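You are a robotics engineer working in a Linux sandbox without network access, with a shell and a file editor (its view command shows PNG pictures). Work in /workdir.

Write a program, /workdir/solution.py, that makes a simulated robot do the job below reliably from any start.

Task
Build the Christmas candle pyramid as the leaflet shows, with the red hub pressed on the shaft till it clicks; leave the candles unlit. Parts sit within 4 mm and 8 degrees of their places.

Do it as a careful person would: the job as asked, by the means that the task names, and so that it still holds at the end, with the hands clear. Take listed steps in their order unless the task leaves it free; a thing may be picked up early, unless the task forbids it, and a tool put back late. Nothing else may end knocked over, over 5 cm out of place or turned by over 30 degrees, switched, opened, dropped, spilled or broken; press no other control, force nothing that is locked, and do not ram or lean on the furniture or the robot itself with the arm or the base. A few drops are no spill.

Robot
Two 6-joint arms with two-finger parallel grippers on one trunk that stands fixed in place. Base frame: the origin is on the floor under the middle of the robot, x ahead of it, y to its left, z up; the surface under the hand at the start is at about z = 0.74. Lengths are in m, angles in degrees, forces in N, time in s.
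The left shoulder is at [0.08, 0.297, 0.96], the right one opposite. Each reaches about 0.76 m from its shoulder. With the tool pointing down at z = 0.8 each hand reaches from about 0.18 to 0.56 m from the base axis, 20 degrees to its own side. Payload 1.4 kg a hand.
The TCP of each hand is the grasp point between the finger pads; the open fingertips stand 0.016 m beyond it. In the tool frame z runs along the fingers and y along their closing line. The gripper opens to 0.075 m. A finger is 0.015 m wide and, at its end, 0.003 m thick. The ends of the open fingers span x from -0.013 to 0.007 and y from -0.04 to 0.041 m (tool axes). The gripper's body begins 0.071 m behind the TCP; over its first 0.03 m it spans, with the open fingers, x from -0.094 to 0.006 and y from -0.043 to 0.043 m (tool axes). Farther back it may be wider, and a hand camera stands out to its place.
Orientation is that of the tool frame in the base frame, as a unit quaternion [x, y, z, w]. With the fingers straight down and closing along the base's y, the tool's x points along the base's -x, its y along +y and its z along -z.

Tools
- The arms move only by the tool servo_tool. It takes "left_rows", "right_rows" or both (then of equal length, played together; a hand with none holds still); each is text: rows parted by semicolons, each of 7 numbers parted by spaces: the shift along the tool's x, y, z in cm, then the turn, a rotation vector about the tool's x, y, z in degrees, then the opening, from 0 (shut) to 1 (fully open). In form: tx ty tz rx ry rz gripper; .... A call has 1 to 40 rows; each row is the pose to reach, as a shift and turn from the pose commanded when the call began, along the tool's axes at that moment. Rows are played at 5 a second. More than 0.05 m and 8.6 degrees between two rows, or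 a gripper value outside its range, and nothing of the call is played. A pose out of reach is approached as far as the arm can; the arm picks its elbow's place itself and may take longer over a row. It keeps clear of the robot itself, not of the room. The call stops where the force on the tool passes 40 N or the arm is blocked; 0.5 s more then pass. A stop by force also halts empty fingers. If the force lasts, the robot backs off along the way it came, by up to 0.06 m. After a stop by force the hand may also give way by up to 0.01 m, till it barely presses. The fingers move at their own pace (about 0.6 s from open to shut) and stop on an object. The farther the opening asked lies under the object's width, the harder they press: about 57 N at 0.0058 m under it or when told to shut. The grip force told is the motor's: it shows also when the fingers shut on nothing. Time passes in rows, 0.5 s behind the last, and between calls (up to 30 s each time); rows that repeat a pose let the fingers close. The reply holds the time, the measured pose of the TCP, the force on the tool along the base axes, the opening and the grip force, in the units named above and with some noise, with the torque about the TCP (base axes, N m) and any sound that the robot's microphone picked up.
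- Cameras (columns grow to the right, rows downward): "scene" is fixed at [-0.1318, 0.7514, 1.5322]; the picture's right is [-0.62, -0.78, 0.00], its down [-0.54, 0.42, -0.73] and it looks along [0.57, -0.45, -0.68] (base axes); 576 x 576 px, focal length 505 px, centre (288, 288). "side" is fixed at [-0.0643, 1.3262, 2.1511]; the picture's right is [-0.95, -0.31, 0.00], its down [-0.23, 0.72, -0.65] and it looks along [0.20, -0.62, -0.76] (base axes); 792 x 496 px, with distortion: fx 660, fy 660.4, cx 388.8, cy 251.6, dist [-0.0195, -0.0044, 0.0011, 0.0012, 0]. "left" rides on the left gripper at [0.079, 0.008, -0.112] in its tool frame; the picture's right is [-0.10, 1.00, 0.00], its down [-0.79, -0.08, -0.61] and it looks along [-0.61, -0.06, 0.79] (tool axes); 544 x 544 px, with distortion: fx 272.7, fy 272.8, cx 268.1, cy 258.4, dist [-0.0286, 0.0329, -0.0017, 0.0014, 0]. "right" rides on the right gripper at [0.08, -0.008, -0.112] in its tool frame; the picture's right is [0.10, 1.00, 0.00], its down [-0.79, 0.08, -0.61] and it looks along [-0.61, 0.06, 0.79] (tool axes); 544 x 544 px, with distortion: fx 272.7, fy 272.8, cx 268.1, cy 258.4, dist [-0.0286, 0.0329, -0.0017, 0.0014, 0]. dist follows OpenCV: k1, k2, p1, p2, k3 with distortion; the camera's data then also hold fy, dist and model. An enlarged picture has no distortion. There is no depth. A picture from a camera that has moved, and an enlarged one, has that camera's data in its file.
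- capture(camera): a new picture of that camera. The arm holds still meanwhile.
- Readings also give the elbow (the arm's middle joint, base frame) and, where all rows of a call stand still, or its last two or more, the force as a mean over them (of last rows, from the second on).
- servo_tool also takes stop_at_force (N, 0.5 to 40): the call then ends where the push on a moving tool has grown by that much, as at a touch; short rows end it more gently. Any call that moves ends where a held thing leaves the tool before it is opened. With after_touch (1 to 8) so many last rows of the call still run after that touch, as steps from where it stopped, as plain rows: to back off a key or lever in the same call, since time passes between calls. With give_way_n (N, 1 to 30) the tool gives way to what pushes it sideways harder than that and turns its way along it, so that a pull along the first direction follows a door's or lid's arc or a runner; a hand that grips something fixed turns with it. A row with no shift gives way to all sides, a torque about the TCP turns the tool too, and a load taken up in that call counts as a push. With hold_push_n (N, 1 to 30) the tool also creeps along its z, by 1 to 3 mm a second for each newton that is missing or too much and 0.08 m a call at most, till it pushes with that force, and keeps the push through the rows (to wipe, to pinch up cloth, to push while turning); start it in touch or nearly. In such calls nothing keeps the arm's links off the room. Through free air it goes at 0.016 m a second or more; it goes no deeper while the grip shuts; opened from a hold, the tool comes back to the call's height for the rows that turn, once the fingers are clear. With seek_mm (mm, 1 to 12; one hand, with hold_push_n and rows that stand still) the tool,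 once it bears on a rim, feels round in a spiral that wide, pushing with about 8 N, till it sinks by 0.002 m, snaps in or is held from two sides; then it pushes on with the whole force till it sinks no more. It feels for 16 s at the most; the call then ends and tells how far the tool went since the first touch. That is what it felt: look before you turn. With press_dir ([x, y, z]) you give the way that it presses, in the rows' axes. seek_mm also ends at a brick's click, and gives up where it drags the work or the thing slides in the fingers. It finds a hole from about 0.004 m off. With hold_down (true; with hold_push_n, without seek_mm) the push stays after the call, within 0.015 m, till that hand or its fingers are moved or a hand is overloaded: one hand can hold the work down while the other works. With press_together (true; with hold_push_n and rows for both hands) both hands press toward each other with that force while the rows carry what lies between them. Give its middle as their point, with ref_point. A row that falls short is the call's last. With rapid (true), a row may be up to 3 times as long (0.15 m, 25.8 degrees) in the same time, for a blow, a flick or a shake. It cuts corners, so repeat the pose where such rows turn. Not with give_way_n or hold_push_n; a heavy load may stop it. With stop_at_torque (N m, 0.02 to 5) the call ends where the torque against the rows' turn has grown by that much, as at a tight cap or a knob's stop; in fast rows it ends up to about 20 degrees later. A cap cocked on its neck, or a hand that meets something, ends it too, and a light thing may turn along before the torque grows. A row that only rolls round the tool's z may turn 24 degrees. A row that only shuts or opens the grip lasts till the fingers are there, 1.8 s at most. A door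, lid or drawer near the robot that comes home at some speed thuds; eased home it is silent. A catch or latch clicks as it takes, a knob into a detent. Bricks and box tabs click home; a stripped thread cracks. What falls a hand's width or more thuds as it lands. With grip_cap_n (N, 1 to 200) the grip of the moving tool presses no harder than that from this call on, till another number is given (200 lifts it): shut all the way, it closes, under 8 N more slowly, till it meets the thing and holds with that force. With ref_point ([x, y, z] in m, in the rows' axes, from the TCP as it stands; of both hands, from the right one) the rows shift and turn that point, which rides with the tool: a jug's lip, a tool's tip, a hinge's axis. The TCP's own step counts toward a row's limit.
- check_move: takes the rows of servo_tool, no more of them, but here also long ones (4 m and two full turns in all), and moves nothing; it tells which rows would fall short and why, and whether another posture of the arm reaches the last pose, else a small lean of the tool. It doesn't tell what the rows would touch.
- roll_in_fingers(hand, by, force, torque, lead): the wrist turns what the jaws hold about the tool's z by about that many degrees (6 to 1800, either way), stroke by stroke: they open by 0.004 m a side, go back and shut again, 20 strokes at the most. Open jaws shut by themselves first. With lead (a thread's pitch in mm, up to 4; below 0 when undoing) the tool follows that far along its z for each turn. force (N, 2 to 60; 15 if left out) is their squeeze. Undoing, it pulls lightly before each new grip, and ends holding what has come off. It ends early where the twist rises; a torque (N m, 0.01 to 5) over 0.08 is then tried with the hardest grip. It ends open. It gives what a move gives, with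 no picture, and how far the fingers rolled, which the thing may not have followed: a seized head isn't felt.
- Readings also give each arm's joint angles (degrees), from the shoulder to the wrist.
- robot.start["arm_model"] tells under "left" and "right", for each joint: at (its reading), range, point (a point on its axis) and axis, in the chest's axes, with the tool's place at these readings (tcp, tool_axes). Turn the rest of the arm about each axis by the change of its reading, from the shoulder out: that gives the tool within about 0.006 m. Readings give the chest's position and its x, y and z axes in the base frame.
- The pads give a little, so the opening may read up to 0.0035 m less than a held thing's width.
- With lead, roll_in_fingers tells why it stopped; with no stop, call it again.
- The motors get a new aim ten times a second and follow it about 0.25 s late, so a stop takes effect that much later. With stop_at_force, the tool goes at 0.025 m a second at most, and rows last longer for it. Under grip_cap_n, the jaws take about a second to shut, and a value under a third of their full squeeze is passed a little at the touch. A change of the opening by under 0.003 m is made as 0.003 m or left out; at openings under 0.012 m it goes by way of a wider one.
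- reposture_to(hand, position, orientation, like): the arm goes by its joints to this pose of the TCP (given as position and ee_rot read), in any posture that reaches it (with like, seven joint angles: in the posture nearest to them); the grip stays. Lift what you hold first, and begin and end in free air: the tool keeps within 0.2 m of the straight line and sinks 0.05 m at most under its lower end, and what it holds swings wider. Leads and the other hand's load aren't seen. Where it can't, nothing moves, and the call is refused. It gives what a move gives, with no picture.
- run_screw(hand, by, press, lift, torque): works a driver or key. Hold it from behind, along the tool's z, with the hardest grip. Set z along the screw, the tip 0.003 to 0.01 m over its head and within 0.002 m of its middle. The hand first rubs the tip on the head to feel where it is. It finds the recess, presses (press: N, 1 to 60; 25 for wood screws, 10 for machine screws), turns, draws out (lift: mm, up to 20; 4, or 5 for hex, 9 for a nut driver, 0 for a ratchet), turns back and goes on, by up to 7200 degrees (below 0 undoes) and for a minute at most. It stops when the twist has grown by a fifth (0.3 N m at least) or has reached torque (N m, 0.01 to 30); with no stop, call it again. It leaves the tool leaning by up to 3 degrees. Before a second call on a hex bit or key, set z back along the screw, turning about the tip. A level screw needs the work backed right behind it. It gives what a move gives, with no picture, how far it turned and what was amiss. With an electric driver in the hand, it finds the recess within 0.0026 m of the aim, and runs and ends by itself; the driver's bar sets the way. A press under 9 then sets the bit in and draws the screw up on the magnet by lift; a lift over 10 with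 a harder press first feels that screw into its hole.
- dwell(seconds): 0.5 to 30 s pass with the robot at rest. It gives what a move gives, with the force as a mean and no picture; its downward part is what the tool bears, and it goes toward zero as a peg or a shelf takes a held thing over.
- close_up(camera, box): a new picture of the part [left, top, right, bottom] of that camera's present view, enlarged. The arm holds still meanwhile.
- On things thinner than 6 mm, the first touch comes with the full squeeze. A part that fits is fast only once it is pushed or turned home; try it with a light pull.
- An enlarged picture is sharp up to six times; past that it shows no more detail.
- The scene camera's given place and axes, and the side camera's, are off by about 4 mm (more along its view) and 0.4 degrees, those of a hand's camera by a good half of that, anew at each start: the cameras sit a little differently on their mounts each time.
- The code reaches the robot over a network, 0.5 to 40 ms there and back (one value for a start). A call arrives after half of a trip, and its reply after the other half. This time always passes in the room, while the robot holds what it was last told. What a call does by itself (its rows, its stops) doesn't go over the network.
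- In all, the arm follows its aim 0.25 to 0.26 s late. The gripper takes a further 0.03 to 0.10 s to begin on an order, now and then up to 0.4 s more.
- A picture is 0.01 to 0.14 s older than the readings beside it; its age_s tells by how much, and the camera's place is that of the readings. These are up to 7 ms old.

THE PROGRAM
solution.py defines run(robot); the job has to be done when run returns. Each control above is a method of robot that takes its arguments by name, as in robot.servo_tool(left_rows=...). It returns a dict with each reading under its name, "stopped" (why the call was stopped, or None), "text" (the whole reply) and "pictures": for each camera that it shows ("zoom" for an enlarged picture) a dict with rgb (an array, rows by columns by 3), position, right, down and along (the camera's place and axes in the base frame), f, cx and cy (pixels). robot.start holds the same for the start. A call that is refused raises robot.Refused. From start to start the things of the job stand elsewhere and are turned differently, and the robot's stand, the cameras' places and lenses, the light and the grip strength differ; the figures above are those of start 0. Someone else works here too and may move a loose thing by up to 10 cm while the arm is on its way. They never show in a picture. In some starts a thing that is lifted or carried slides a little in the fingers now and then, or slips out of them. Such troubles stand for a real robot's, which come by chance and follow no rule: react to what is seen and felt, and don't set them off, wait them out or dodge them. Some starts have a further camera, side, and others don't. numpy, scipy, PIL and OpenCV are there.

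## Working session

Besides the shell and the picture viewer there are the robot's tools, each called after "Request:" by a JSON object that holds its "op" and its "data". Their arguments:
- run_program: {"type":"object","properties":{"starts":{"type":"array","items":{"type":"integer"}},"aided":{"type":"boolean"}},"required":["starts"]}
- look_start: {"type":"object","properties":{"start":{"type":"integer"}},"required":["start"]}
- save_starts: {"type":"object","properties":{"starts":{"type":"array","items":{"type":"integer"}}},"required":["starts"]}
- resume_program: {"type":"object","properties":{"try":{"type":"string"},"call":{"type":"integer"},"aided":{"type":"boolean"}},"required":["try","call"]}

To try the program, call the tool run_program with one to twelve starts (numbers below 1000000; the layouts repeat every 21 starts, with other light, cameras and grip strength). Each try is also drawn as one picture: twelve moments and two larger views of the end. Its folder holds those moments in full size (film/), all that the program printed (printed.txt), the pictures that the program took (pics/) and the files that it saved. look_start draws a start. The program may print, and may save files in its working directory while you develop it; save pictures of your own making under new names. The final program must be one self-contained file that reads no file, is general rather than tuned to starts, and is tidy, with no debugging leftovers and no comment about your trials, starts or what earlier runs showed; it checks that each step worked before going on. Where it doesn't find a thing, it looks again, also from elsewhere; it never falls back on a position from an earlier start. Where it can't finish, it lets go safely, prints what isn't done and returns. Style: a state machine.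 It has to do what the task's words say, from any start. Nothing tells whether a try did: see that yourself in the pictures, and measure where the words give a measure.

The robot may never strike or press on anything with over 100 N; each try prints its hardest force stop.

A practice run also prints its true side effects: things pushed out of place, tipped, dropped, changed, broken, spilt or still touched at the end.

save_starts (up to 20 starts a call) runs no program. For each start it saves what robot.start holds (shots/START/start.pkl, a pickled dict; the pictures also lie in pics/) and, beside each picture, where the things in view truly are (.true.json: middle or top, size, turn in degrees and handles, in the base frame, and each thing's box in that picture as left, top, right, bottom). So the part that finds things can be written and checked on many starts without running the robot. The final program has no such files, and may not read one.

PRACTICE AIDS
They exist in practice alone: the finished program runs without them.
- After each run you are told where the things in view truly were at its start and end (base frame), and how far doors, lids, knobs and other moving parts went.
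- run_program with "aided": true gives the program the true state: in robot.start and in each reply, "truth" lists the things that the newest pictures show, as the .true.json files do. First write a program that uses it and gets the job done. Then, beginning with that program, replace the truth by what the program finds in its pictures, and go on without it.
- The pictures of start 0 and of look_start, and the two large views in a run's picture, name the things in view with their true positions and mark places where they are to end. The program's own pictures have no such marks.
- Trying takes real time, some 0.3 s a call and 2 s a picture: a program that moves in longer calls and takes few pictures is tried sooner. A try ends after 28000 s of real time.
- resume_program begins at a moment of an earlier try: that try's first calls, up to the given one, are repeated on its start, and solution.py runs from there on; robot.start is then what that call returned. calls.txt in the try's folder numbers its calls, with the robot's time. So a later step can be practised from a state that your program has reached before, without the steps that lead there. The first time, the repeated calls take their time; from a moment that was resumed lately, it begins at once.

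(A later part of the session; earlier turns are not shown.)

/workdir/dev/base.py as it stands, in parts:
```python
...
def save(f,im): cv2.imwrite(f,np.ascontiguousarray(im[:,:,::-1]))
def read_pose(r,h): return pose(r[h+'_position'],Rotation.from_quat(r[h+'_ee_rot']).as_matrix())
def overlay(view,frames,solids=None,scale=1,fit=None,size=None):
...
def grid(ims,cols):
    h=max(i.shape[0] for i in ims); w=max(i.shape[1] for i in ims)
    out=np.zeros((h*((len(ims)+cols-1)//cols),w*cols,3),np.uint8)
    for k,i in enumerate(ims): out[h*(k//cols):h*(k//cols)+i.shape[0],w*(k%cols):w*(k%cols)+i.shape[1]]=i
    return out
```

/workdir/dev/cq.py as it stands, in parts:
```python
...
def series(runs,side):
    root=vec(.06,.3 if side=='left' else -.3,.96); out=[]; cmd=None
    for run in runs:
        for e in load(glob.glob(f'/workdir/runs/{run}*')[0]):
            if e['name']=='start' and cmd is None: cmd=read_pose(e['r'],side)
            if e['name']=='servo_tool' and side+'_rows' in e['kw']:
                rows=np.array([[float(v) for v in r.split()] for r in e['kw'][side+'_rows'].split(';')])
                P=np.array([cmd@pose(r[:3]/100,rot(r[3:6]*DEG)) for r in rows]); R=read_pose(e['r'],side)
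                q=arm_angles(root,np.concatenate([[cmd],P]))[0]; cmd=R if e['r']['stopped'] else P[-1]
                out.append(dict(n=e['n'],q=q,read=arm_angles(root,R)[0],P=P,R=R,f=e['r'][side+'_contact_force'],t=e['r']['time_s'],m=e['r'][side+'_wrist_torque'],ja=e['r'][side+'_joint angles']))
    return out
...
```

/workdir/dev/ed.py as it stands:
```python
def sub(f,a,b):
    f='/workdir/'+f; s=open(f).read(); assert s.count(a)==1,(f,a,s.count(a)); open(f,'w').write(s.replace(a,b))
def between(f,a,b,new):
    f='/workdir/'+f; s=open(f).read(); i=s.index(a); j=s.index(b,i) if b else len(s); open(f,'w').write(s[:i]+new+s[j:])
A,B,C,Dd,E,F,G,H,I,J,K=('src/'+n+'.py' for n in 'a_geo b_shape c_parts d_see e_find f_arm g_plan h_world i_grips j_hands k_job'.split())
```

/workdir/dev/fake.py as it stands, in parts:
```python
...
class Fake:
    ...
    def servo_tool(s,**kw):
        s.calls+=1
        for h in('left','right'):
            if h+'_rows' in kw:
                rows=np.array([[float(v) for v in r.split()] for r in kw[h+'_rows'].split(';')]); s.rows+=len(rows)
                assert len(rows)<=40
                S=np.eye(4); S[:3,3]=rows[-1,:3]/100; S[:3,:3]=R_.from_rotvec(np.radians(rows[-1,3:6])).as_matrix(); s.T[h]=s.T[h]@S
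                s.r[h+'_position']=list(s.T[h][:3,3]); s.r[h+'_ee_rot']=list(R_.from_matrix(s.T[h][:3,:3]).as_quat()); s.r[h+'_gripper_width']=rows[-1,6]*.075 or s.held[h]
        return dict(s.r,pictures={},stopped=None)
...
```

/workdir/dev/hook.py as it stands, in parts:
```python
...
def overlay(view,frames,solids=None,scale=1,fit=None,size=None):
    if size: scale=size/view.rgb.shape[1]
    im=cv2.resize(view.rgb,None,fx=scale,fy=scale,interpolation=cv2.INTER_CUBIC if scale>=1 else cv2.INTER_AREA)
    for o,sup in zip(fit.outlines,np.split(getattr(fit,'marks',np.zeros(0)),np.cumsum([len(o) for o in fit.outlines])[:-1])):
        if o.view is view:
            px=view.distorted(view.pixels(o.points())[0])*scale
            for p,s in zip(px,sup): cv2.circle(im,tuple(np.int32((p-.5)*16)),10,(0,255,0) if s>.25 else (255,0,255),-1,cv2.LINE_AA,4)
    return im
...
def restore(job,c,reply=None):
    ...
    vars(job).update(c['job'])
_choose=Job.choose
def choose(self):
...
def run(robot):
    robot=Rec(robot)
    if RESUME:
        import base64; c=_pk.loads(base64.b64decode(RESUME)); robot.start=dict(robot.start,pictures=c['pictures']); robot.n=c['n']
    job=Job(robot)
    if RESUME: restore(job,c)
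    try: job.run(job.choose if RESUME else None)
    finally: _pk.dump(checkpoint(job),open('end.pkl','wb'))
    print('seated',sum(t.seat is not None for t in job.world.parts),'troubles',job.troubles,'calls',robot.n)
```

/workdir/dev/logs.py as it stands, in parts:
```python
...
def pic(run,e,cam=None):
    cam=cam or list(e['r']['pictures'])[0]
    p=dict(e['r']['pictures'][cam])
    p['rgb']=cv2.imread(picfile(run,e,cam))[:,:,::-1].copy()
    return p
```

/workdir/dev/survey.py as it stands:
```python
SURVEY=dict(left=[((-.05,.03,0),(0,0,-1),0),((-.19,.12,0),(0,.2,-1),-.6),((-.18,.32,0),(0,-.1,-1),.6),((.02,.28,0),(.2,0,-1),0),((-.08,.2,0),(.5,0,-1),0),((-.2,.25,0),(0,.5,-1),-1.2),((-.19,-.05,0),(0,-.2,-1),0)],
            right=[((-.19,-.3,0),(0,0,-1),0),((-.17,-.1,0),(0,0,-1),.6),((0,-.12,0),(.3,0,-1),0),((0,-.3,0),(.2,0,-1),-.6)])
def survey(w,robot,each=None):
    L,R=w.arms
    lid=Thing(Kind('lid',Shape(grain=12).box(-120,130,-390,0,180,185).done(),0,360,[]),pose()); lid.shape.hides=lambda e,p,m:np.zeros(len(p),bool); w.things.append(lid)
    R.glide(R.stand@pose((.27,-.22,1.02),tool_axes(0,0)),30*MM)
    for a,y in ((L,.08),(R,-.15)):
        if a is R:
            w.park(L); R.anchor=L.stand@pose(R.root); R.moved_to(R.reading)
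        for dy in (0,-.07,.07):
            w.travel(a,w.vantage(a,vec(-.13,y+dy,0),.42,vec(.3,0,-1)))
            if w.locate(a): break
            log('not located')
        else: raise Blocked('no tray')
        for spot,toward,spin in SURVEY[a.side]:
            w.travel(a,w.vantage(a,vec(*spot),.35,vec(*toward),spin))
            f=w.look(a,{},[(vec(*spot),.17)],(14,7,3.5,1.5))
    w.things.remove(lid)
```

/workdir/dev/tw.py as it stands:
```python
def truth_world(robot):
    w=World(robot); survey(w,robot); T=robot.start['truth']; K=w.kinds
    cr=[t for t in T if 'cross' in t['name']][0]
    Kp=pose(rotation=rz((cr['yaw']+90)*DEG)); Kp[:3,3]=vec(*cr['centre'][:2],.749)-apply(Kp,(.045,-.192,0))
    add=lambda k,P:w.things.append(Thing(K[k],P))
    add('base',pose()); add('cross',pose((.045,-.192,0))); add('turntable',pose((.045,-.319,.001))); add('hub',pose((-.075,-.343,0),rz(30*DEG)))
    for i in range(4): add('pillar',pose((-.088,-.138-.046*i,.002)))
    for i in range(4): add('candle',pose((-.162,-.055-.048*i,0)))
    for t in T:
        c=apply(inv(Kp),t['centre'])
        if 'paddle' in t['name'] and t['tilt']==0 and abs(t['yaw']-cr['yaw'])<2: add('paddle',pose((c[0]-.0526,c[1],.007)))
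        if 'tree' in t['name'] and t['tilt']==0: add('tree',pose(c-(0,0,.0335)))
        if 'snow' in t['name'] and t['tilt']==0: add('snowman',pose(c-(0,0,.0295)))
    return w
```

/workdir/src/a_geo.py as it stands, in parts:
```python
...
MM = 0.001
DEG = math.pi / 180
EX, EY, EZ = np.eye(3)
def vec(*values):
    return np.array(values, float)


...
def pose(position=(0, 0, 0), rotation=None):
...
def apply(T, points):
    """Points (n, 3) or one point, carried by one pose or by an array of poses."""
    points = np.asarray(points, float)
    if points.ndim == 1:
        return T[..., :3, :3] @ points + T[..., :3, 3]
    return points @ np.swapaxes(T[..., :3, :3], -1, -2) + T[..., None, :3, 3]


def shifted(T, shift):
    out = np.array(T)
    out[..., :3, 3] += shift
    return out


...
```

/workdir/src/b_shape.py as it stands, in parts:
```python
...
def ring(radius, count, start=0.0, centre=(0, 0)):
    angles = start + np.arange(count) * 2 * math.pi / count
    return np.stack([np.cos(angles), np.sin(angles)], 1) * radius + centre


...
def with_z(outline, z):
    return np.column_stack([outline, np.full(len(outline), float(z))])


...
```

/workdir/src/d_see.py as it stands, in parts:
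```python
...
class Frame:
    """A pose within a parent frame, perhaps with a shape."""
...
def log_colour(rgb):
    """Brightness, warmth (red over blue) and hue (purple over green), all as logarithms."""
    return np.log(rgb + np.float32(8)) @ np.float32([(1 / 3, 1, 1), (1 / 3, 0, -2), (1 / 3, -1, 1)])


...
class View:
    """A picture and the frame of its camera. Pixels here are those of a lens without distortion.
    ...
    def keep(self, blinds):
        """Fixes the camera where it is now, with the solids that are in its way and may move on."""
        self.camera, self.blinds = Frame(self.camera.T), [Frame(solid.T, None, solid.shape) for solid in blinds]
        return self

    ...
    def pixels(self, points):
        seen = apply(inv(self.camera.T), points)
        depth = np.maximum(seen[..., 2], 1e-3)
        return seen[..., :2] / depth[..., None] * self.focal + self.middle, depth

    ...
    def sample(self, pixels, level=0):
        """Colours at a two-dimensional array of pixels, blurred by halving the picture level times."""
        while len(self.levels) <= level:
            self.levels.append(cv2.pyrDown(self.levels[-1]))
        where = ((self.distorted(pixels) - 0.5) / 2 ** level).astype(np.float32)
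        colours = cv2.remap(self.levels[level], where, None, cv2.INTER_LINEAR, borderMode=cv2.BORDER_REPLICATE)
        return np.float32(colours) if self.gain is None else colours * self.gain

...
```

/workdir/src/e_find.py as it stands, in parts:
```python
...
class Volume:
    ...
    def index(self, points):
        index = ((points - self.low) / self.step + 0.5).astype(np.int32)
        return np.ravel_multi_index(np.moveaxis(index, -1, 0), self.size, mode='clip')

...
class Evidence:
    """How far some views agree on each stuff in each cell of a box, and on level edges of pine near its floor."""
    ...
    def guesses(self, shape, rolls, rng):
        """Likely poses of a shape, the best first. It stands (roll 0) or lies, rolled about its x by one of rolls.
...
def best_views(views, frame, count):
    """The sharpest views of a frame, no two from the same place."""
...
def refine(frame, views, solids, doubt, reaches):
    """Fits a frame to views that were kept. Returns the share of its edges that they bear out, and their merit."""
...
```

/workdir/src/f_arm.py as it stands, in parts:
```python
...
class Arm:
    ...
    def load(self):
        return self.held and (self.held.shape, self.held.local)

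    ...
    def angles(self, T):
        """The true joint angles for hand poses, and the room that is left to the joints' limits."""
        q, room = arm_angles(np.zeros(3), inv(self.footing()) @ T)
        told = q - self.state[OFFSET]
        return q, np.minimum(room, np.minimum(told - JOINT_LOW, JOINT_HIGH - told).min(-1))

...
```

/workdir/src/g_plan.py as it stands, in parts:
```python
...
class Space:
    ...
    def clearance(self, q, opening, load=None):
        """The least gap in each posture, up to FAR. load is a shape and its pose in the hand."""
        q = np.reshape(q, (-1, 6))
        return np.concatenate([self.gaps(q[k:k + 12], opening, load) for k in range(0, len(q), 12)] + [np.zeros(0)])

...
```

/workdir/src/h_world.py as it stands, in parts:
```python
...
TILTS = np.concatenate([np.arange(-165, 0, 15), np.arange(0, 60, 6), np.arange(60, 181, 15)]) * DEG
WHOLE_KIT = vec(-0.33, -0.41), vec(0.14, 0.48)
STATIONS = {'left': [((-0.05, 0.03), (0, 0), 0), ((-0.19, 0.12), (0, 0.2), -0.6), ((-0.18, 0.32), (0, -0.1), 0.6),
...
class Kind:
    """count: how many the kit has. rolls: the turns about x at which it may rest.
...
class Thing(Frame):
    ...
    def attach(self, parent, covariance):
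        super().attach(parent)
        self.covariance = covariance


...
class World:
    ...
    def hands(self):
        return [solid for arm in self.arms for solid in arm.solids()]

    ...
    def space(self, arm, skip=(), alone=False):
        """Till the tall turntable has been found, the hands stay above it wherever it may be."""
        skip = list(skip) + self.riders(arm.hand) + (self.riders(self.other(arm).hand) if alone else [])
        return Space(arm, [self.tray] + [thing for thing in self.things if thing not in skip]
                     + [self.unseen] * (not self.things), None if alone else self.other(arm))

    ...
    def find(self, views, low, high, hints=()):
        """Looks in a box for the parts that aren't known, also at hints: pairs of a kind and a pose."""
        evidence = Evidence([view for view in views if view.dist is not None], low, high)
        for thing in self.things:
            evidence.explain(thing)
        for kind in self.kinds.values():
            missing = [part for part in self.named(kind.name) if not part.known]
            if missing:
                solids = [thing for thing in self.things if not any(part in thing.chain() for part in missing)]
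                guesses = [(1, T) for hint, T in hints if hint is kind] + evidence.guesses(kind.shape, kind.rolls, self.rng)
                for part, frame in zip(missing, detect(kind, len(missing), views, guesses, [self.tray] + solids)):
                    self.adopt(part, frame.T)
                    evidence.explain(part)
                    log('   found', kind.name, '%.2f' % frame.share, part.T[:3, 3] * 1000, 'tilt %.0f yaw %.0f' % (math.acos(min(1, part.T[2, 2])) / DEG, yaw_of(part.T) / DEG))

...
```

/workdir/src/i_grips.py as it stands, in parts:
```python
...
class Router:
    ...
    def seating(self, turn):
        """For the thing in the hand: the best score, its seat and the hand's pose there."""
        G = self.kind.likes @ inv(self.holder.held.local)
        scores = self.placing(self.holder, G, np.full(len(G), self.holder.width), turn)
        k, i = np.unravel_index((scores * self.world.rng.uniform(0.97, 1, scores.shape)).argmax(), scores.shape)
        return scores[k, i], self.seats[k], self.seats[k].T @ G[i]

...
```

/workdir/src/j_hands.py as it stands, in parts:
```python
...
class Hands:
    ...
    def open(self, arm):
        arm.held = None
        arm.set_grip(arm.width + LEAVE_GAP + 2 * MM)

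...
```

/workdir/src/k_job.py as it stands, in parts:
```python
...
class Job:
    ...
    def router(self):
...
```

Request:
{"op": "run_program", "data": {"starts": [1,2,3,4,5,7,8,9,10,11]}}

```text
start 1: the program ran to its end; ended at 51 s after 43 calls; force stops 0; side effects: none; picture: runs/026_start1/film.png
truly, at the start (base frame, m): eight-sided pyramid base middle [0.47, 0.01, 0.758], turned -90.0 degrees; white turntable middle [0.515, -0.309, 0.84], turned -90.0 degrees; wooden snowman middle [0.364, 0.15, 0.778], turned -140.0 degrees; wooden fir tree middle [0.291, 0.253, 0.782], turned 111.0 degrees; wooden fir tree middle [0.246, -0.11, 0.773], turned 93.0 degrees; turned pillar middle [0.382, -0.128, 0.819], turned -90.0 degrees; turned pillar middle [0.382, -0.174, 0.819], turned -90.0 degrees; turned pillar middle [0.382, -0.22, 0.819], turned -90.0 degrees; turned pillar middle [0.382, -0.266, 0.819], turned -90.0 degrees; top cross middle [0.515, -0.182, 0.761], turned -90.0 degrees; fan paddle middle [0.383, 0.33, 0.771], turned -90.0 degrees; fan paddle middle [0.383, 0.255, 0.771], turned -90.0 degrees; fan paddle middle [0.266, 0.163, 0.759], turned -128.0 degrees; fan paddle middle [0.519, 0.33, 0.771], turned -90.0 degrees; fan paddle middle [0.519, 0.255, 0.771], turned -90.0 degrees; fan paddle middle [0.519, 0.18, 0.771], turned -90.0 degrees
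truly, at the end (base frame, m): eight-sided pyramid base middle [0.47, 0.01, 0.758], turned -90.0 degrees; white turntable middle [0.515, -0.309, 0.84], turned -90.0 degrees; wooden snowman middle [0.364, 0.15, 0.778], turned -140.0 degrees; wooden fir tree middle [0.291, 0.253, 0.782], turned 111.0 degrees; wooden fir tree middle [0.246, -0.11, 0.773], turned 93.0 degrees; turned pillar middle [0.382, -0.128, 0.819], turned -90.0 degrees; turned pillar middle [0.382, -0.174, 0.819], turned -90.0 degrees; turned pillar middle [0.382, -0.22, 0.819], turned -90.0 degrees; turned pillar middle [0.382, -0.266, 0.819], turned -90.0 degrees; top cross middle [0.515, -0.182, 0.761], turned -90.0 degrees; fan paddle middle [0.383, 0.33, 0.771], turned -90.0 degrees; fan paddle middle [0.383, 0.255, 0.771], turned -90.0 degrees; fan paddle middle [0.266, 0.163, 0.759], turned -128.0 degrees; fan paddle middle [0.519, 0.33, 0.771], turned -90.0 degrees; fan paddle middle [0.519, 0.255, 0.771], turned -90.0 degrees; fan paddle middle [0.519, 0.18, 0.771], turned -90.0 degrees
seated 0 troubles 0 calls 43

start 2: the program ran to its end; ended at 48 s after 43 calls; force stops 0; side effects: none; picture: runs/026_start2/film.png
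truly, at the start (base frame, m): eight-sided pyramid base middle [0.526, 0.065, 0.758], turned -89.0 degrees; white turntable middle [0.579, -0.253, 0.84], turned -89.0 degrees; wooden snowman middle [0.289, 0.277, 0.769], turned -111.0 degrees; wooden fir tree middle [0.362, 0.116, 0.785], turned -22.0 degrees; wooden fir tree middle [0.326, 0.004, 0.782], turned -3.0 degrees; turned pillar middle [0.441, -0.076, 0.819], turned -89.0 degrees; turned pillar middle [0.442, -0.122, 0.819], turned -89.0 degrees; turned pillar middle [0.444, -0.168, 0.819], turned -89.0 degrees; turned pillar middle [0.445, -0.214, 0.819], turned -89.0 degrees; top cross middle [0.576, -0.126, 0.761], turned -89.0 degrees; fan paddle middle [0.384, 0.391, 0.771], turned -48.0 degrees; fan paddle middle [0.432, 0.307, 0.771], turned -89.0 degrees; fan paddle middle [0.434, 0.232, 0.771], turned -89.0 degrees; fan paddle middle [0.566, 0.386, 0.771], turned -89.0 degrees; fan paddle middle [0.568, 0.311, 0.771], turned -89.0 degrees; fan paddle middle [0.57, 0.236, 0.771], turned -89.0 degrees
truly, at the end (base frame, m): eight-sided pyramid base middle [0.526, 0.065, 0.758], turned -89.0 degrees; white turntable middle [0.579, -0.253, 0.84], turned -89.0 degrees; wooden snowman middle [0.289, 0.277, 0.769], turned -111.0 degrees; wooden fir tree middle [0.362, 0.116, 0.785], turned -22.0 degrees; wooden fir tree middle [0.326, 0.004, 0.782], turned -3.0 degrees; turned pillar middle [0.441, -0.076, 0.819], turned -89.0 degrees; turned pillar middle [0.442, -0.122, 0.819], turned -89.0 degrees; turned pillar middle [0.444, -0.168, 0.819], turned -89.0 degrees; turned pillar middle [0.445, -0.214, 0.819], turned -89.0 degrees; top cross middle [0.576, -0.126, 0.761], turned -89.0 degrees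; fan paddle middle [0.384, 0.391, 0.771], turned -48.0 degrees; fan paddle middle [0.432, 0.307, 0.771], turned -89.0 degrees; fan paddle middle [0.434, 0.232, 0.771], turned -89.0 degrees; fan paddle middle [0.566, 0.386, 0.771], turned -89.0 degrees; fan paddle middle [0.568, 0.311, 0.771], turned -89.0 degrees; fan paddle middle [0.57, 0.236, 0.771], turned -89.0 degrees
seated 0 troubles 0 calls 43

start 3: the program ran to its end; ended at 51 s after 43 calls; force stops 0; side effects: none; picture: runs/026_start3/film.png
truly, at the start (base frame, m): eight-sided pyramid base middle [0.566, 0.218, 0.758], turned -90.0 degrees; white turntable middle [0.612, -0.101, 0.84], turned -90.0 degrees; wooden snowman middle [0.508, 0.439, 0.778], turned 148.0 degrees; wooden fir tree middle [0.37, 0.534, 0.782], turned -152.0 degrees; wooden fir tree middle [0.377, -0.04, 0.782], turned -35.0 degrees; turned pillar middle [0.479, 0.079, 0.819], turned -90.0 degrees; turned pillar middle [0.479, 0.033, 0.819], turned -90.0 degrees; turned pillar middle [0.479, -0.013, 0.819], turned -90.0 degrees; turned pillar middle [0.479, -0.059, 0.819], turned -90.0 degrees; top cross middle [0.612, 0.026, 0.761], turned -90.0 degrees; fan paddle middle [0.478, 0.537, 0.771], turned -90.0 degrees; fan paddle middle [0.351, 0.397, 0.751], turned -171.0 degrees; fan paddle middle [0.478, 0.387, 0.771], turned -90.0 degrees; fan paddle middle [0.614, 0.538, 0.771], turned -90.0 degrees; fan paddle middle [0.614, 0.463, 0.771], turned -90.0 degrees; fan paddle middle [0.614, 0.388, 0.771], turned -90.0 degrees
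truly, at the end (base frame, m): eight-sided pyramid base middle [0.566, 0.218, 0.758], turned -90.0 degrees; white turntable middle [0.612, -0.101, 0.84], turned -90.0 degrees; wooden snowman middle [0.508, 0.439, 0.778], turned 148.0 degrees; wooden fir tree middle [0.37, 0.534, 0.782], turned -152.0 degrees; wooden fir tree middle [0.377, -0.04, 0.782], turned -35.0 degrees; turned pillar middle [0.479, 0.079, 0.819], turned -90.0 degrees; turned pillar middle [0.479, 0.033, 0.819], turned -90.0 degrees; turned pillar middle [0.479, -0.013, 0.819], turned -90.0 degrees; turned pillar middle [0.479, -0.059, 0.819], turned -90.0 degrees; top cross middle [0.612, 0.026, 0.761], turned -90.0 degrees; fan paddle middle [0.478, 0.537, 0.771], turned -90.0 degrees; fan paddle middle [0.351, 0.397, 0.751], turned -171.0 degrees; fan paddle middle [0.478, 0.387, 0.771], turned -90.0 degrees; fan paddle middle [0.614, 0.538, 0.771], turned -90.0 degrees; fan paddle middle [0.614, 0.463, 0.771], turned -90.0 degrees; fan paddle middle [0.614, 0.388, 0.771], turned -90.0 degrees
seated 0 troubles 0 calls 43

start 4: the program ran to its end; ended at 45 s after 43 calls; force stops 0; side effects: none; picture: runs/026_start4/film.png
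truly, at the start (base frame, m): eight-sided pyramid base middle [0.579, 0.066, 0.758], turned -90.0 degrees; white turntable middle [0.625, -0.253, 0.84], turned -90.0 degrees; wooden snowman middle [0.335, 0.15, 0.769], turned 55.0 degrees; wooden fir tree middle [0.38, 0.205, 0.782], turned -103.0 degrees; wooden fir tree middle [0.373, -0.109, 0.782], turned 100.0 degrees; turned pillar middle [0.492, -0.073, 0.819], turned -90.0 degrees; turned pillar middle [0.492, -0.119, 0.819], turned -90.0 degrees; turned pillar middle [0.492, -0.165, 0.819], turned -90.0 degrees; turned pillar middle [0.492, -0.211, 0.819], turned -90.0 degrees; top cross middle [0.625, -0.126, 0.761], turned -90.0 degrees; fan paddle middle [0.411, 0.41, 0.754], turned -3.0 degrees; fan paddle middle [0.49, 0.31, 0.771], turned -90.0 degrees; fan paddle middle [0.491, 0.235, 0.771], turned -90.0 degrees; fan paddle middle [0.631, 0.407, 0.762], turned 73.0 degrees; fan paddle middle [0.626, 0.311, 0.771], turned -90.0 degrees; fan paddle middle [0.627, 0.236, 0.771], turned -90.0 degrees
truly, at the end (base frame, m): eight-sided pyramid base middle [0.579, 0.066, 0.758], turned -90.0 degrees; white turntable middle [0.625, -0.253, 0.84], turned -90.0 degrees; wooden snowman middle [0.335, 0.15, 0.769], turned 55.0 degrees; wooden fir tree middle [0.38, 0.205, 0.782], turned -103.0 degrees; wooden fir tree middle [0.373, -0.109, 0.782], turned 100.0 degrees; turned pillar middle [0.492, -0.073, 0.819], turned -90.0 degrees; turned pillar middle [0.492, -0.119, 0.819], turned -90.0 degrees; turned pillar middle [0.492, -0.165, 0.819], turned -90.0 degrees; turned pillar middle [0.492, -0.211, 0.819], turned -90.0 degrees; top cross middle [0.625, -0.126, 0.761], turned -90.0 degrees; fan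 paddle middle [0.411, 0.41, 0.754], turned -3.0 degrees; fan paddle middle [0.49, 0.31, 0.771], turned -90.0 degrees; fan paddle middle [0.491, 0.235, 0.771], turned -90.0 degrees; fan paddle middle [0.631, 0.407, 0.762], turned 73.0 degrees; fan paddle middle [0.626, 0.311, 0.771], turned -90.0 degrees; fan paddle middle [0.627, 0.236, 0.771], turned -90.0 degrees
seated 0 troubles 0 calls 43

start 5: the program ran to its end; ended at 50 s after 43 calls; force stops 0; side effects: none; picture: runs/026_start5/film.png
truly, at the start (base frame, m): eight-sided pyramid base middle [0.526, 0.054, 0.758], turned -91.0 degrees; white turntable middle [0.568, -0.265, 0.84], turned -91.0 degrees; wooden snowman middle [0.344, 0.27, 0.778], turned 106.0 degrees; wooden fir tree middle [0.29, 0.253, 0.773], turned -1.0 degrees; wooden fir tree middle [0.305, 0.034, 0.773], turned 158.0 degrees; turned pillar middle [0.436, -0.083, 0.819], turned -91.0 degrees; turned pillar middle [0.436, -0.129, 0.819], turned -91.0 degrees; turned pillar middle [0.436, -0.175, 0.819], turned -91.0 degrees; turned pillar middle [0.435, -0.221, 0.819], turned -91.0 degrees; top cross middle [0.569, -0.138, 0.761], turned -91.0 degrees; fan paddle middle [0.441, 0.375, 0.771], turned -91.0 degrees; fan paddle middle [0.44, 0.3, 0.771], turned -91.0 degrees; fan paddle middle [0.317, 0.157, 0.753], turned 148.0 degrees; fan paddle middle [0.577, 0.374, 0.771], turned -91.0 degrees; fan paddle middle [0.576, 0.299, 0.771], turned -91.0 degrees; fan paddle middle [0.576, 0.224, 0.771], turned -91.0 degrees
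truly, at the end (base frame, m): eight-sided pyramid base middle [0.526, 0.054, 0.758], turned -91.0 degrees; white turntable middle [0.568, -0.265, 0.84], turned -91.0 degrees; wooden snowman middle [0.344, 0.27, 0.778], turned 106.0 degrees; wooden fir tree middle [0.29, 0.253, 0.773], turned -1.0 degrees; wooden fir tree middle [0.305, 0.034, 0.773], turned 158.0 degrees; turned pillar middle [0.436, -0.083, 0.819], turned -91.0 degrees; turned pillar middle [0.436, -0.129, 0.819], turned -91.0 degrees; turned pillar middle [0.436, -0.175, 0.819], turned -91.0 degrees; turned pillar middle [0.435, -0.221, 0.819], turned -91.0 degrees; top cross middle [0.569, -0.138, 0.761], turned -91.0 degrees; fan paddle middle [0.441, 0.375, 0.771], turned -91.0 degrees; fan paddle middle [0.44, 0.3, 0.771], turned -91.0 degrees; fan paddle middle [0.317, 0.157, 0.753], turned 148.0 degrees; fan paddle middle [0.577, 0.374, 0.771], turned -91.0 degrees; fan paddle middle [0.576, 0.299, 0.771], turned -91.0 degrees; fan paddle middle [0.576, 0.224, 0.771], turned -91.0 degrees
seated 0 troubles 0 calls 43

start 7: the program ran to its end; ended at 44 s after 43 calls; force stops 0; side effects: none; picture: runs/026_start7/film.png
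truly, at the start (base frame, m): eight-sided pyramid base middle [0.563, 0.163, 0.758], turned 90.0 degrees; white turntable middle [0.555, -0.164, 0.84], turned -92.0 degrees; wooden snowman middle [0.409, 0.263, 0.778], turned -7.0 degrees; wooden fir tree middle [0.349, 0.394, 0.782], turned -85.0 degrees; wooden fir tree middle [0.404, 0.088, 0.782], turned 140.0 degrees; turned pillar middle [0.428, 0.021, 0.819], turned -92.0 degrees; turned pillar middle [0.427, -0.024, 0.819], turned -92.0 degrees; turned pillar middle [0.425, -0.07, 0.819], turned -92.0 degrees; turned pillar middle [0.424, -0.116, 0.819], turned -92.0 degrees; top cross middle [0.559, -0.037, 0.761], turned -92.0 degrees; fan paddle middle [0.403, 0.494, 0.772], turned -134.0 degrees; fan paddle middle [0.441, 0.404, 0.771], turned -92.0 degrees; fan paddle middle [0.356, 0.327, 0.764], turned -107.0 degrees; fan paddle middle [0.579, 0.475, 0.771], turned -92.0 degrees; fan paddle middle [0.577, 0.4, 0.771], turned -92.0 degrees; fan paddle middle [0.574, 0.325, 0.771], turned -92.0 degrees
truly, at the end (base frame, m): eight-sided pyramid base middle [0.563, 0.163, 0.758], turned 90.0 degrees; white turntable middle [0.555, -0.164, 0.84], turned -92.0 degrees; wooden snowman middle [0.409, 0.263, 0.778], turned -7.0 degrees; wooden fir tree middle [0.349, 0.394, 0.782], turned -85.0 degrees; wooden fir tree middle [0.404, 0.088, 0.782], turned 140.0 degrees; turned pillar middle [0.428, 0.021, 0.819], turned -92.0 degrees; turned pillar middle [0.427, -0.024, 0.819], turned -92.0 degrees; turned pillar middle [0.425, -0.07, 0.819], turned -92.0 degrees; turned pillar middle [0.424, -0.116, 0.819], turned -92.0 degrees; top cross middle [0.559, -0.037, 0.761], turned -92.0 degrees; fan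 paddle middle [0.403, 0.494, 0.772], turned -134.0 degrees; fan paddle middle [0.441, 0.404, 0.771], turned -92.0 degrees; fan paddle middle [0.356, 0.327, 0.764], turned -107.0 degrees; fan paddle middle [0.579, 0.475, 0.771], turned -92.0 degrees; fan paddle middle [0.577, 0.4, 0.771], turned -92.0 degrees; fan paddle middle [0.574, 0.325, 0.771], turned -92.0 degrees
seated 0 troubles 0 calls 43

start 8: the program ran to its end; ended at 53 s after 43 calls; force stops 0; side effects: none; picture: runs/026_start8/film.png
truly, at the start (base frame, m): eight-sided pyramid base middle [0.556, 0.038, 0.758], turned -90.0 degrees; white turntable middle [0.622, -0.301, 0.84], turned -90.0 degrees; wooden snowman middle [0.368, 0.128, 0.778], turned -153.0 degrees; wooden fir tree middle [0.352, 0.215, 0.773], turned 20.0 degrees; wooden fir tree middle [0.374, 0.04, 0.782], turned -69.0 degrees; turned pillar middle [0.489, -0.12, 0.819], turned -90.0 degrees; turned pillar middle [0.489, -0.166, 0.819], turned -90.0 degrees; turned pillar middle [0.489, -0.212, 0.819], turned -90.0 degrees; turned pillar middle [0.489, -0.258, 0.819], turned -90.0 degrees; top cross middle [0.622, -0.174, 0.761], turned -90.0 degrees; fan paddle middle [0.489, 0.338, 0.771], turned -90.0 degrees; fan paddle middle [0.353, 0.307, 0.752], turned -66.0 degrees; fan paddle middle [0.489, 0.188, 0.771], turned -90.0 degrees; fan paddle middle [0.662, 0.386, 0.754], turned 88.0 degrees; fan paddle middle [0.625, 0.263, 0.771], turned -90.0 degrees; fan paddle middle [0.625, 0.188, 0.771], turned -90.0 degrees
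truly, at the end (base frame, m): eight-sided pyramid base middle [0.556, 0.038, 0.758], turned -90.0 degrees; white turntable middle [0.622, -0.301, 0.84], turned -90.0 degrees; wooden snowman middle [0.368, 0.128, 0.778], turned -153.0 degrees; wooden fir tree middle [0.352, 0.215, 0.773], turned 20.0 degrees; wooden fir tree middle [0.374, 0.04, 0.782], turned -69.0 degrees; turned pillar middle [0.489, -0.12, 0.819], turned -90.0 degrees; turned pillar middle [0.489, -0.166, 0.819], turned -90.0 degrees; turned pillar middle [0.489, -0.212, 0.819], turned -90.0 degrees; turned pillar middle [0.489, -0.258, 0.819], turned -90.0 degrees; top cross middle [0.622, -0.174, 0.761], turned -90.0 degrees; fan paddle middle [0.489, 0.338, 0.771], turned -90.0 degrees; fan paddle middle [0.353, 0.307, 0.752], turned -66.0 degrees; fan paddle middle [0.489, 0.188, 0.771], turned -90.0 degrees; fan paddle middle [0.662, 0.386, 0.754], turned 88.0 degrees; fan paddle middle [0.625, 0.263, 0.771], turned -90.0 degrees; fan paddle middle [0.625, 0.188, 0.771], turned -90.0 degrees
seated 0 troubles 1 calls 43

start 9: the program ran to its end; ended at 48 s after 43 calls; force stops 0; side effects: none; picture: runs/026_start9/film.png
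truly, at the start (base frame, m): eight-sided pyramid base middle [0.52, 0.06, 0.758], turned -90.0 degrees; white turntable middle [0.565, -0.259, 0.84], turned -90.0 degrees; wooden snowman middle [0.325, 0.208, 0.778], turned -14.0 degrees; wooden fir tree middle [0.29, 0.139, 0.773], turned -115.0 degrees; wooden fir tree middle [0.314, -0.174, 0.782], turned -164.0 degrees; turned pillar middle [0.432, -0.078, 0.819], turned -90.0 degrees; turned pillar middle [0.432, -0.124, 0.819], turned -90.0 degrees; turned pillar middle [0.432, -0.17, 0.819], turned -90.0 degrees; turned pillar middle [0.432, -0.216, 0.819], turned -90.0 degrees; top cross middle [0.565, -0.132, 0.761], turned -90.0 degrees; fan paddle middle [0.349, 0.436, 0.756], turned -48.0 degrees; fan paddle middle [0.433, 0.305, 0.771], turned -90.0 degrees; fan paddle middle [0.433, 0.23, 0.771], turned -90.0 degrees; fan paddle middle [0.495, 0.384, 0.771], turned 118.0 degrees; fan paddle middle [0.569, 0.305, 0.771], turned -90.0 degrees; fan paddle middle [0.569, 0.23, 0.771], turned -90.0 degrees
truly, at the end (base frame, m): eight-sided pyramid base middle [0.52, 0.06, 0.758], turned -90.0 degrees; white turntable middle [0.565, -0.259, 0.84], turned -90.0 degrees; wooden snowman middle [0.325, 0.208, 0.778], turned -14.0 degrees; wooden fir tree middle [0.29, 0.139, 0.773], turned -115.0 degrees; wooden fir tree middle [0.314, -0.174, 0.782], turned -164.0 degrees; turned pillar middle [0.432, -0.078, 0.819], turned -90.0 degrees; turned pillar middle [0.432, -0.124, 0.819], turned -90.0 degrees; turned pillar middle [0.432, -0.17, 0.819], turned -90.0 degrees; turned pillar middle [0.432, -0.216, 0.819], turned -90.0 degrees; top cross middle [0.565, -0.132, 0.761], turned -90.0 degrees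; fan paddle middle [0.349, 0.436, 0.756], turned -48.0 degrees; fan paddle middle [0.433, 0.305, 0.771], turned -90.0 degrees; fan paddle middle [0.433, 0.23, 0.771], turned -90.0 degrees; fan paddle middle [0.495, 0.384, 0.771], turned 118.0 degrees; fan paddle middle [0.569, 0.305, 0.771], turned -90.0 degrees; fan paddle middle [0.569, 0.23, 0.771], turned -90.0 degrees
seated 0 troubles 0 calls 43

start 10: the program ran to its end; ended at 45 s after 43 calls; force stops 0; side effects: none; picture: runs/026_start10/film.png
truly, at the start (base frame, m): eight-sided pyramid base middle [0.52, 0.06, 0.758], turned -90.0 degrees; white turntable middle [0.565, -0.259, 0.84], turned -90.0 degrees; wooden snowman middle [0.313, 0.107, 0.778], turned 145.0 degrees; wooden fir tree middle [0.427, 0.183, 0.761], turned -142.0 degrees; wooden fir tree middle [0.3, 0.057, 0.773], turned -11.0 degrees; turned pillar middle [0.432, -0.078, 0.819], turned -90.0 degrees; turned pillar middle [0.432, -0.124, 0.819], turned -90.0 degrees; turned pillar middle [0.432, -0.17, 0.819], turned -90.0 degrees; turned pillar middle [0.432, -0.216, 0.819], turned -90.0 degrees; top cross middle [0.565, -0.132, 0.761], turned -90.0 degrees; fan paddle middle [0.433, 0.38, 0.771], turned -90.0 degrees; fan paddle middle [0.433, 0.305, 0.771], turned -90.0 degrees; fan paddle middle [0.288, 0.325, 0.752], turned -58.0 degrees; fan paddle middle [0.605, 0.386, 0.756], turned 47.0 degrees; fan paddle middle [0.616, 0.233, 0.756], turned 175.0 degrees; fan paddle middle [0.497, 0.204, 0.762], turned -89.0 degrees
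truly, at the end (base frame, m): eight-sided pyramid base middle [0.52, 0.06, 0.758], turned -90.0 degrees; white turntable middle [0.565, -0.259, 0.84], turned -90.0 degrees; wooden snowman middle [0.313, 0.107, 0.778], turned 145.0 degrees; wooden fir tree middle [0.427, 0.183, 0.761], turned -142.0 degrees; wooden fir tree middle [0.3, 0.057, 0.773], turned -11.0 degrees; turned pillar middle [0.432, -0.078, 0.819], turned -90.0 degrees; turned pillar middle [0.432, -0.124, 0.819], turned -90.0 degrees; turned pillar middle [0.432, -0.17, 0.819], turned -90.0 degrees; turned pillar middle [0.432, -0.216, 0.819], turned -90.0 degrees; top cross middle [0.565, -0.132, 0.761], turned -90.0 degrees; fan paddle middle [0.433, 0.38, 0.771], turned -90.0 degrees; fan paddle middle [0.433, 0.305, 0.771], turned -90.0 degrees; fan paddle middle [0.288, 0.325, 0.752], turned -58.0 degrees; fan paddle middle [0.605, 0.386, 0.756], turned 47.0 degrees; fan paddle middle [0.616, 0.233, 0.756], turned 175.0 degrees; fan paddle middle [0.497, 0.204, 0.762], turned -89.0 degrees
seated 0 troubles 0 calls 43

start 11: the program ran to its end; ended at 44 s after 43 calls; force stops 0; side effects: none; picture: runs/026_start11/film.png
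truly, at the start (base frame, m): eight-sided pyramid base middle [0.518, 0.162, 0.758], turned -92.0 degrees; white turntable middle [0.553, -0.159, 0.84], turned -92.0 degrees; wooden snowman middle [0.358, 0.223, 0.781], turned -92.0 degrees; wooden fir tree middle [0.422, 0.276, 0.761], turned -106.0 degrees; wooden fir tree middle [0.357, 0.167, 0.785], turned -92.0 degrees; turned pillar middle [0.426, 0.027, 0.819], turned -92.0 degrees; turned pillar middle [0.424, -0.019, 0.819], turned -92.0 degrees; turned pillar middle [0.423, -0.065, 0.819], turned -92.0 degrees; turned pillar middle [0.421, -0.111, 0.819], turned -92.0 degrees; top cross middle [0.557, -0.032, 0.761], turned -92.0 degrees; fan paddle middle [0.442, 0.484, 0.771], turned -92.0 degrees; fan paddle middle [0.328, 0.402, 0.753], turned -159.0 degrees; fan paddle middle [0.449, 0.391, 0.768], turned -45.0 degrees; fan paddle middle [0.578, 0.48, 0.771], turned -92.0 degrees; fan paddle middle [0.6, 0.41, 0.764], turned -98.0 degrees; fan paddle middle [0.573, 0.33, 0.771], turned -92.0 degrees
truly, at the end (base frame, m): eight-sided pyramid base middle [0.518, 0.162, 0.758], turned -92.0 degrees; white turntable middle [0.553, -0.159, 0.84], turned -92.0 degrees; wooden snowman middle [0.358, 0.223, 0.781], turned -92.0 degrees; wooden fir tree middle [0.422, 0.276, 0.761], turned -106.0 degrees; wooden fir tree middle [0.357, 0.167, 0.785], turned -92.0 degrees; turned pillar middle [0.426, 0.027, 0.819], turned -92.0 degrees; turned pillar middle [0.424, -0.019, 0.819], turned -92.0 degrees; turned pillar middle [0.423, -0.065, 0.819], turned -92.0 degrees; turned pillar middle [0.421, -0.111, 0.819], turned -92.0 degrees; top cross middle [0.557, -0.032, 0.761], turned -92.0 degrees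; fan paddle middle [0.442, 0.484, 0.771], turned -92.0 degrees; fan paddle middle [0.328, 0.402, 0.753], turned -159.0 degrees; fan paddle middle [0.449, 0.391, 0.768], turned -45.0 degrees; fan paddle middle [0.578, 0.48, 0.771], turned -92.0 degrees; fan paddle middle [0.6, 0.41, 0.764], turned -98.0 degrees; fan paddle middle [0.573, 0.33, 0.771], turned -92.0 degrees
seated 0 troubles 0 calls 43
```

```bash
cd /workdir; ls runs | tail -12 | tr '\n' ' '; grep -v '^     ' runs/026_start8/dev.txt | tail -12; for d in runs/026*; do echo $d $(grep -c found $d/dev.txt) $(awk '/found/{print $3}' $d/dev.txt | sort | head -3 | tr '\n' ' ') $(grep 'found base' $d/dev.txt); done
```

```text
024_start6 025_start6 026_start1 026_start10 026_start11 026_start2 026_start3 026_start4 026_start5 026_start7 026_start8 026_start9    found tree 0.62 [-203.14   22.43    0.45] tilt 0 yaw -36
   found hub 0.89 [-116.58 -354.79    1.72] tilt 0 yaw 4
   found cross 0.85 [  44.28 -191.73    0.2 ] tilt 0 yaw 0
   found snowman 0.74 [-209.18  110.32    1.07] tilt 0 yaw 119
   found paddle 0.95 [-140.21  320.43    7.94] tilt 2 yaw -0
   found paddle 0.95 [-140.65  170.48    7.72] tilt 1 yaw -0
   found paddle 0.88 [ -4.82 171.01   7.47] tilt 2 yaw -0
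   found paddle 0.82 [-232.87  236.22   -4.74] tilt 83 yaw 59
   found paddle 0.84 [ -4.74 245.95   6.93] tilt 2 yaw -0
   found paddle 0.88 [137.48 375.5   -8.62] tilt 34 yaw 179
!! trouble NoWay('some parts are not in sight') 
== recover call 43
runs/026_start1 21 0.61 0.63 0.72 found base 0.91 [ 0.1 0.13 -0. ] tilt 0 yaw -0
runs/026_start10 21 0.64 0.73 0.74 found base 0.91 [ 0.12 -0.09 -0. ] tilt 0 yaw -0
runs/026_start11 21 0.65 0.74 0.75 found base 0.91 [-0.05 -0.05 -0. ] tilt 0 yaw -0
runs/026_start2 21 0.57 0.58 0.71 found base 0.92 [-0.14 0.11 -0. ] tilt 0 yaw -0
runs/026_start3 21 0.57 0.71 0.71 found base 0.92 [ 0.09 -0.06 -0. ] tilt 0 yaw -0
runs/026_start4 21 0.55 0.62 0.62 found base 0.90 [-0.02 0.01 -0. ] tilt 0 yaw -0
runs/026_start5 21 0.56 0.64 0.64 found base 0.89 [-0.14 0.18 -0. ] tilt 0 yaw -0
runs/026_start7 21 0.69 0.73 0.76 found base 0.90 [42.05 7.93 -0. ] tilt 0 yaw 2
runs/026_start8 20 0.59 0.62 0.63 found base 0.94 [-20.88 19.84 -0. ] tilt 0 yaw 0
runs/026_start9 21 0.51 0.55 0.72 found base 0.94 [-0.09 0.16 -0. ] tilt 0 yaw -0
```

```bash
cd /workdir/dev && mkdir -p old && mv c[0-9]*.py t[0-9]*.py f1.py f2.py exp[A-F].py tw.py survey.py sv.py dry.py simple.py old/ && cat > off.py <<'E'
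# offline harness: restore a checkpoint on a stand-in robot, replay the logged looks
from base import *
import glob,pickle
from fake import Fake
_h=open('/workdir/dev/hook.py').read(); exec(_h[_h.index('_ARM='):_h.index('_choose=')])
def log(*a): print(*a)
def rundir(run): return sorted(glob.glob(f'/workdir/runs/{run}') or glob.glob(f'/workdir/runs/{run}*'))[0]
_kinds={}; _prep=Kind.prepare
def _prep2(self,arm):
    if self.name not in _kinds: _prep(self,arm); _kinds[self.name]=self.grasps,self.widths,self.costs
    self.grasps,self.widths,self.costs=_kinds[self.name]
Kind.prepare=_prep2
make_kinds=functools.cache(make_kinds); tray_shape=functools.cache(tray_shape); palm_shape=functools.cache(palm_shape); finger_shape=functools.cache(finger_shape); camera_shape=functools.cache(camera_shape)
def job_at(run,ck='end'):
    d=rundir(run); r=Fake(int(d.split('start')[1])%21,False); r.n=0; job=Job(r)
    c=pickle.load(open(f'{d}/end.pkl' if ck=='end' else f'{d}/ck{ck:04d}.pkl','rb')); restore(job,c)
    for a in job.world.arms:
        r.T[a.side]=a.command; r.r[a.side+'_position']=list(a.command[:3,3]); r.r[a.side+'_ee_rot']=list(Rotation.from_matrix(a.command[:3,:3]).as_quat()); r.r[a.side+'_gripper_width']=a.width
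    return job
def set_state(w,st):
    fr=w.parts+[None]*0
    for a,d in zip(w.arms,st['arms']):
        a.hand.local=d['T']; a.camera.local=d['cam']; a.stalk.local=pose(d['cam'][:3,3]); a.width=d['width']; a.gain=d['gain']; a.held=None
        for f,s in zip(a.fingers,(1,-1)): f.local=pose((0,s*a.width/2,0))
    for t,(n,T,p) in zip(w.parts,st['things']):
        t.known=n!='?'; t.parent=None; t.local=T
    for t,(n,T,p) in zip(w.parts,st['things']):
        if p is not None:
            Frame.attach(t,w.parts[p] if p>=0 else w.arms[p+2].hand)
            if p<0: w.arms[p+2].held=t
def notes(run):
    d=rundir(run); L=load(d); P={}
    for e in L:
        if e['name']!='note' and e['r']['pictures'] and e['name']!='start': P[e['pic']]=e
    return {e['kw']['id']:dict(e['kw'],n=e['n'],get=lambda e=e:[(pic(d,P[k]),s) for k,s in e['kw']['pics']]) for e in L if e['name']=='note' and e['tag']=='fit'}
def views_of(w,n,when='after'):
    set_state(w,n[when]); arm={a.side:a for a in w.arms}
    return [View(p,arm[s].camera,arm[s].gain) for p,s in n['get']()]
def kept(w,N,ids):
    return [v.keep(w.hands()) for i in ids for v in views_of(w,N[i])]
E
cat > o1.py <<'E'
from off import *
job=job_at('026_start8'); w=job.world; N=notes('026_start8')
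V=kept(w,N,[i for i in N if len(N[i]['pics'])==2]); job2=job_at('026_start8')
ev=Evidence([v for v in V if v.dist is not None],*WHOLE_KIT); k=w.kinds['turntable']
g=ev.guesses(k.shape,k.rolls,w.rng)
for s,T in g[:6]: print('%.2f'%s,T[:3,3]*1000,T[2,2])
f=Frame(pose((.045,-.319,.001)),None,k.shape); bv=best_views(V,f,4)
for v in bv: print(log_colour(v.sample(v.pixels(apply(f.T,with_z(ring(.045,5),.023)))[0][None]))[0].ravel())
print(refine(f,bv,[w.tray],4,(9,6,3)),f.T[:3,3])
save('../tmp/a.png',grid([overlay(v,[f],size=400) for v in bv],4))
E
export OMP_NUM_THREADS=1 OPENBLAS_NUM_THREADS=1; rm -f ../tmp/a.png; python3 o1.py
```

```text
0.46 [-307.31 -360.78   42.53] 0.6120337815092172
0.46 [-307.36 -359.84   42.47] 0.6060330295161196
0.45 [-279.67 -385.54   80.97] -0.2659464417801528
0.44 [-286.92 -345.5    50.44] -0.22652139733649002
0.44 [ -29.08 -421.72   56.91] -0.03593637426568735
0.44 [-296.74  279.34   58.51] -0.14632507521747037
[ 5.22  0.04  0.01  5.27  0.04  0.02  5.25  0.04  0.01  5.21  0.05  0.01  5.2   0.05 -0.  ]
[ 5.01  0.38 -0.08  5.31 -0.02  0.04  5.31 -0.01  0.03  5.3   0.01  0.01  5.29  0.03 -0.  ]
[ 5.28  0.04  0.01  5.31 -0.    0.02  5.28  0.06 -0.02  5.27  0.06  0.01  5.24  0.05  0.  ]
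[ 4.83  0.35 -0.01  5.3   0.01  0.01  5.29  0.02  0.    5.26  0.05  0.    5.25  0.04  0.01]
(np.float64(0.9181969949916527), np.float64(9.011428701677053)) [ 0.04 -0.32  0.  ]
```

```bash
cd /workdir/dev && python3 - <<'E'
from ed import *
sub(H,"WHOLE_KIT =","""HOLDERS = {'turntable': [(45, -319, 1)], 'cross': [(45, -192, 0)],
           'pillar': [(-88, -138 - 46 * k, 2) for k in range(4)], 'candle': [(-162, -55 - 48 * k, 0) for k in range(4)],
           'paddle': [(x, y, 7.5) for x in (-140, -4) for y in (170, 245, 320)]}
WHOLE_KIT =""")
sub(H,"""also at hints: pairs of a kind and a pose.\"\"\"
""","""first in the tray's holders and at hints (a kind and a pose).\"\"\"
        hints = [*hints, *((self.kinds[name], pose(vec(*spot) * MM)) for name in HOLDERS for spot in HOLDERS[name])]
""")
E
cat > o1.py <<'E'
from off import *
job=job_at('025'); w=job.world; job.step=job.steps[2]; arm=w.arms[0]
score,seat,T=job.router().seating(0.0); print(score,seat.T[:3,3],T[:3,:3])
sp=w.space(arm)
for h in (0,10,22,35,50,80,120,160):
    q,room=arm.angles(shifted(T,EZ*h*MM)); print(h,q/DEG,'%.2f'%room,sp.clearance(q,arm.width)*1000,sp.clearance(q,arm.width,arm.load())*1000)
print('start',sp.clearance(arm.q,arm.width,arm.load()),arm.q/DEG)
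for h in (0,10,22,35,50,80,120,160):
    q,room=arm.angles(shifted(arm.hand.T,EZ*h*MM)); print(h,q/DEG,'%.2f'%room,sp.clearance(q,arm.width)*1000,sp.clearance(q,arm.width,arm.load())*1000)
E
export OMP_NUM_THREADS=1 OPENBLAS_NUM_THREADS=1; python3 o1.py
```

```text
0.008884182834159338 [0.03 0.02 0.02] [[-0.16  0.96  0.24]
 [ 0.55  0.29 -0.78]
 [-0.82  0.01 -0.58]]
0 [ -1.21  60.   -29.17 -54.53 -50.61 -60.18] 0.58 [7.3] [-3.]
10 [ -1.22  59.19 -29.98 -52.93 -50.61 -60.17] 0.56 [10.2] [-0.]
22 [ -1.22  58.33 -31.12 -50.92 -50.61 -60.17] 0.53 [9.94] [4.19]
35 [ -1.23  57.51 -32.59 -48.64 -50.61 -60.16] 0.49 [10.23] [4.6]
50 [ -1.23  56.75 -34.61 -45.87 -50.61 -60.15] 0.45 [12.53] [4.19]
80 [ -1.24  55.9  -39.87 -39.78 -50.6  -60.14] 0.33 [17.] [5.6]
120 [ -1.25  56.89 -50.83 -29.82 -50.6  -60.12] 0.13 [17.] [5.6]
160 [ -1.27  65.19 -76.24 -12.72 -50.59 -60.1 ] -0.11 [17.] [13.62]
start [0.] [ -48.5    32.93   22.47 -103.39    3.31    3.89]
0 [ -48.5    32.93   22.47 -103.39    3.31    3.89] 1.09 [17.] [5.]
10 [ -48.49   31.51   21.93 -101.43    3.3     3.88] 1.10 [17.] [6.4]
22 [-48.48  29.9   21.17 -99.05   3.29   3.88] 1.11 [17.] [5.7]
35 [-48.47  28.25  20.2  -96.44   3.29   3.87] 1.13 [17.] [7.6]
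50 [-48.46  26.49  18.9  -93.38   3.28   3.86] 1.15 [17.] [17.]
80 [-48.43  23.43  15.74 -87.16   3.26   3.84] 1.20 [17.] [17.]
120 [-48.39  20.38  10.32 -78.69   3.23   3.82] 1.29 [17.] [17.]
160 [-48.36  18.56   3.48 -70.03   3.2    3.79] 1.14 [17.] [17.]
```

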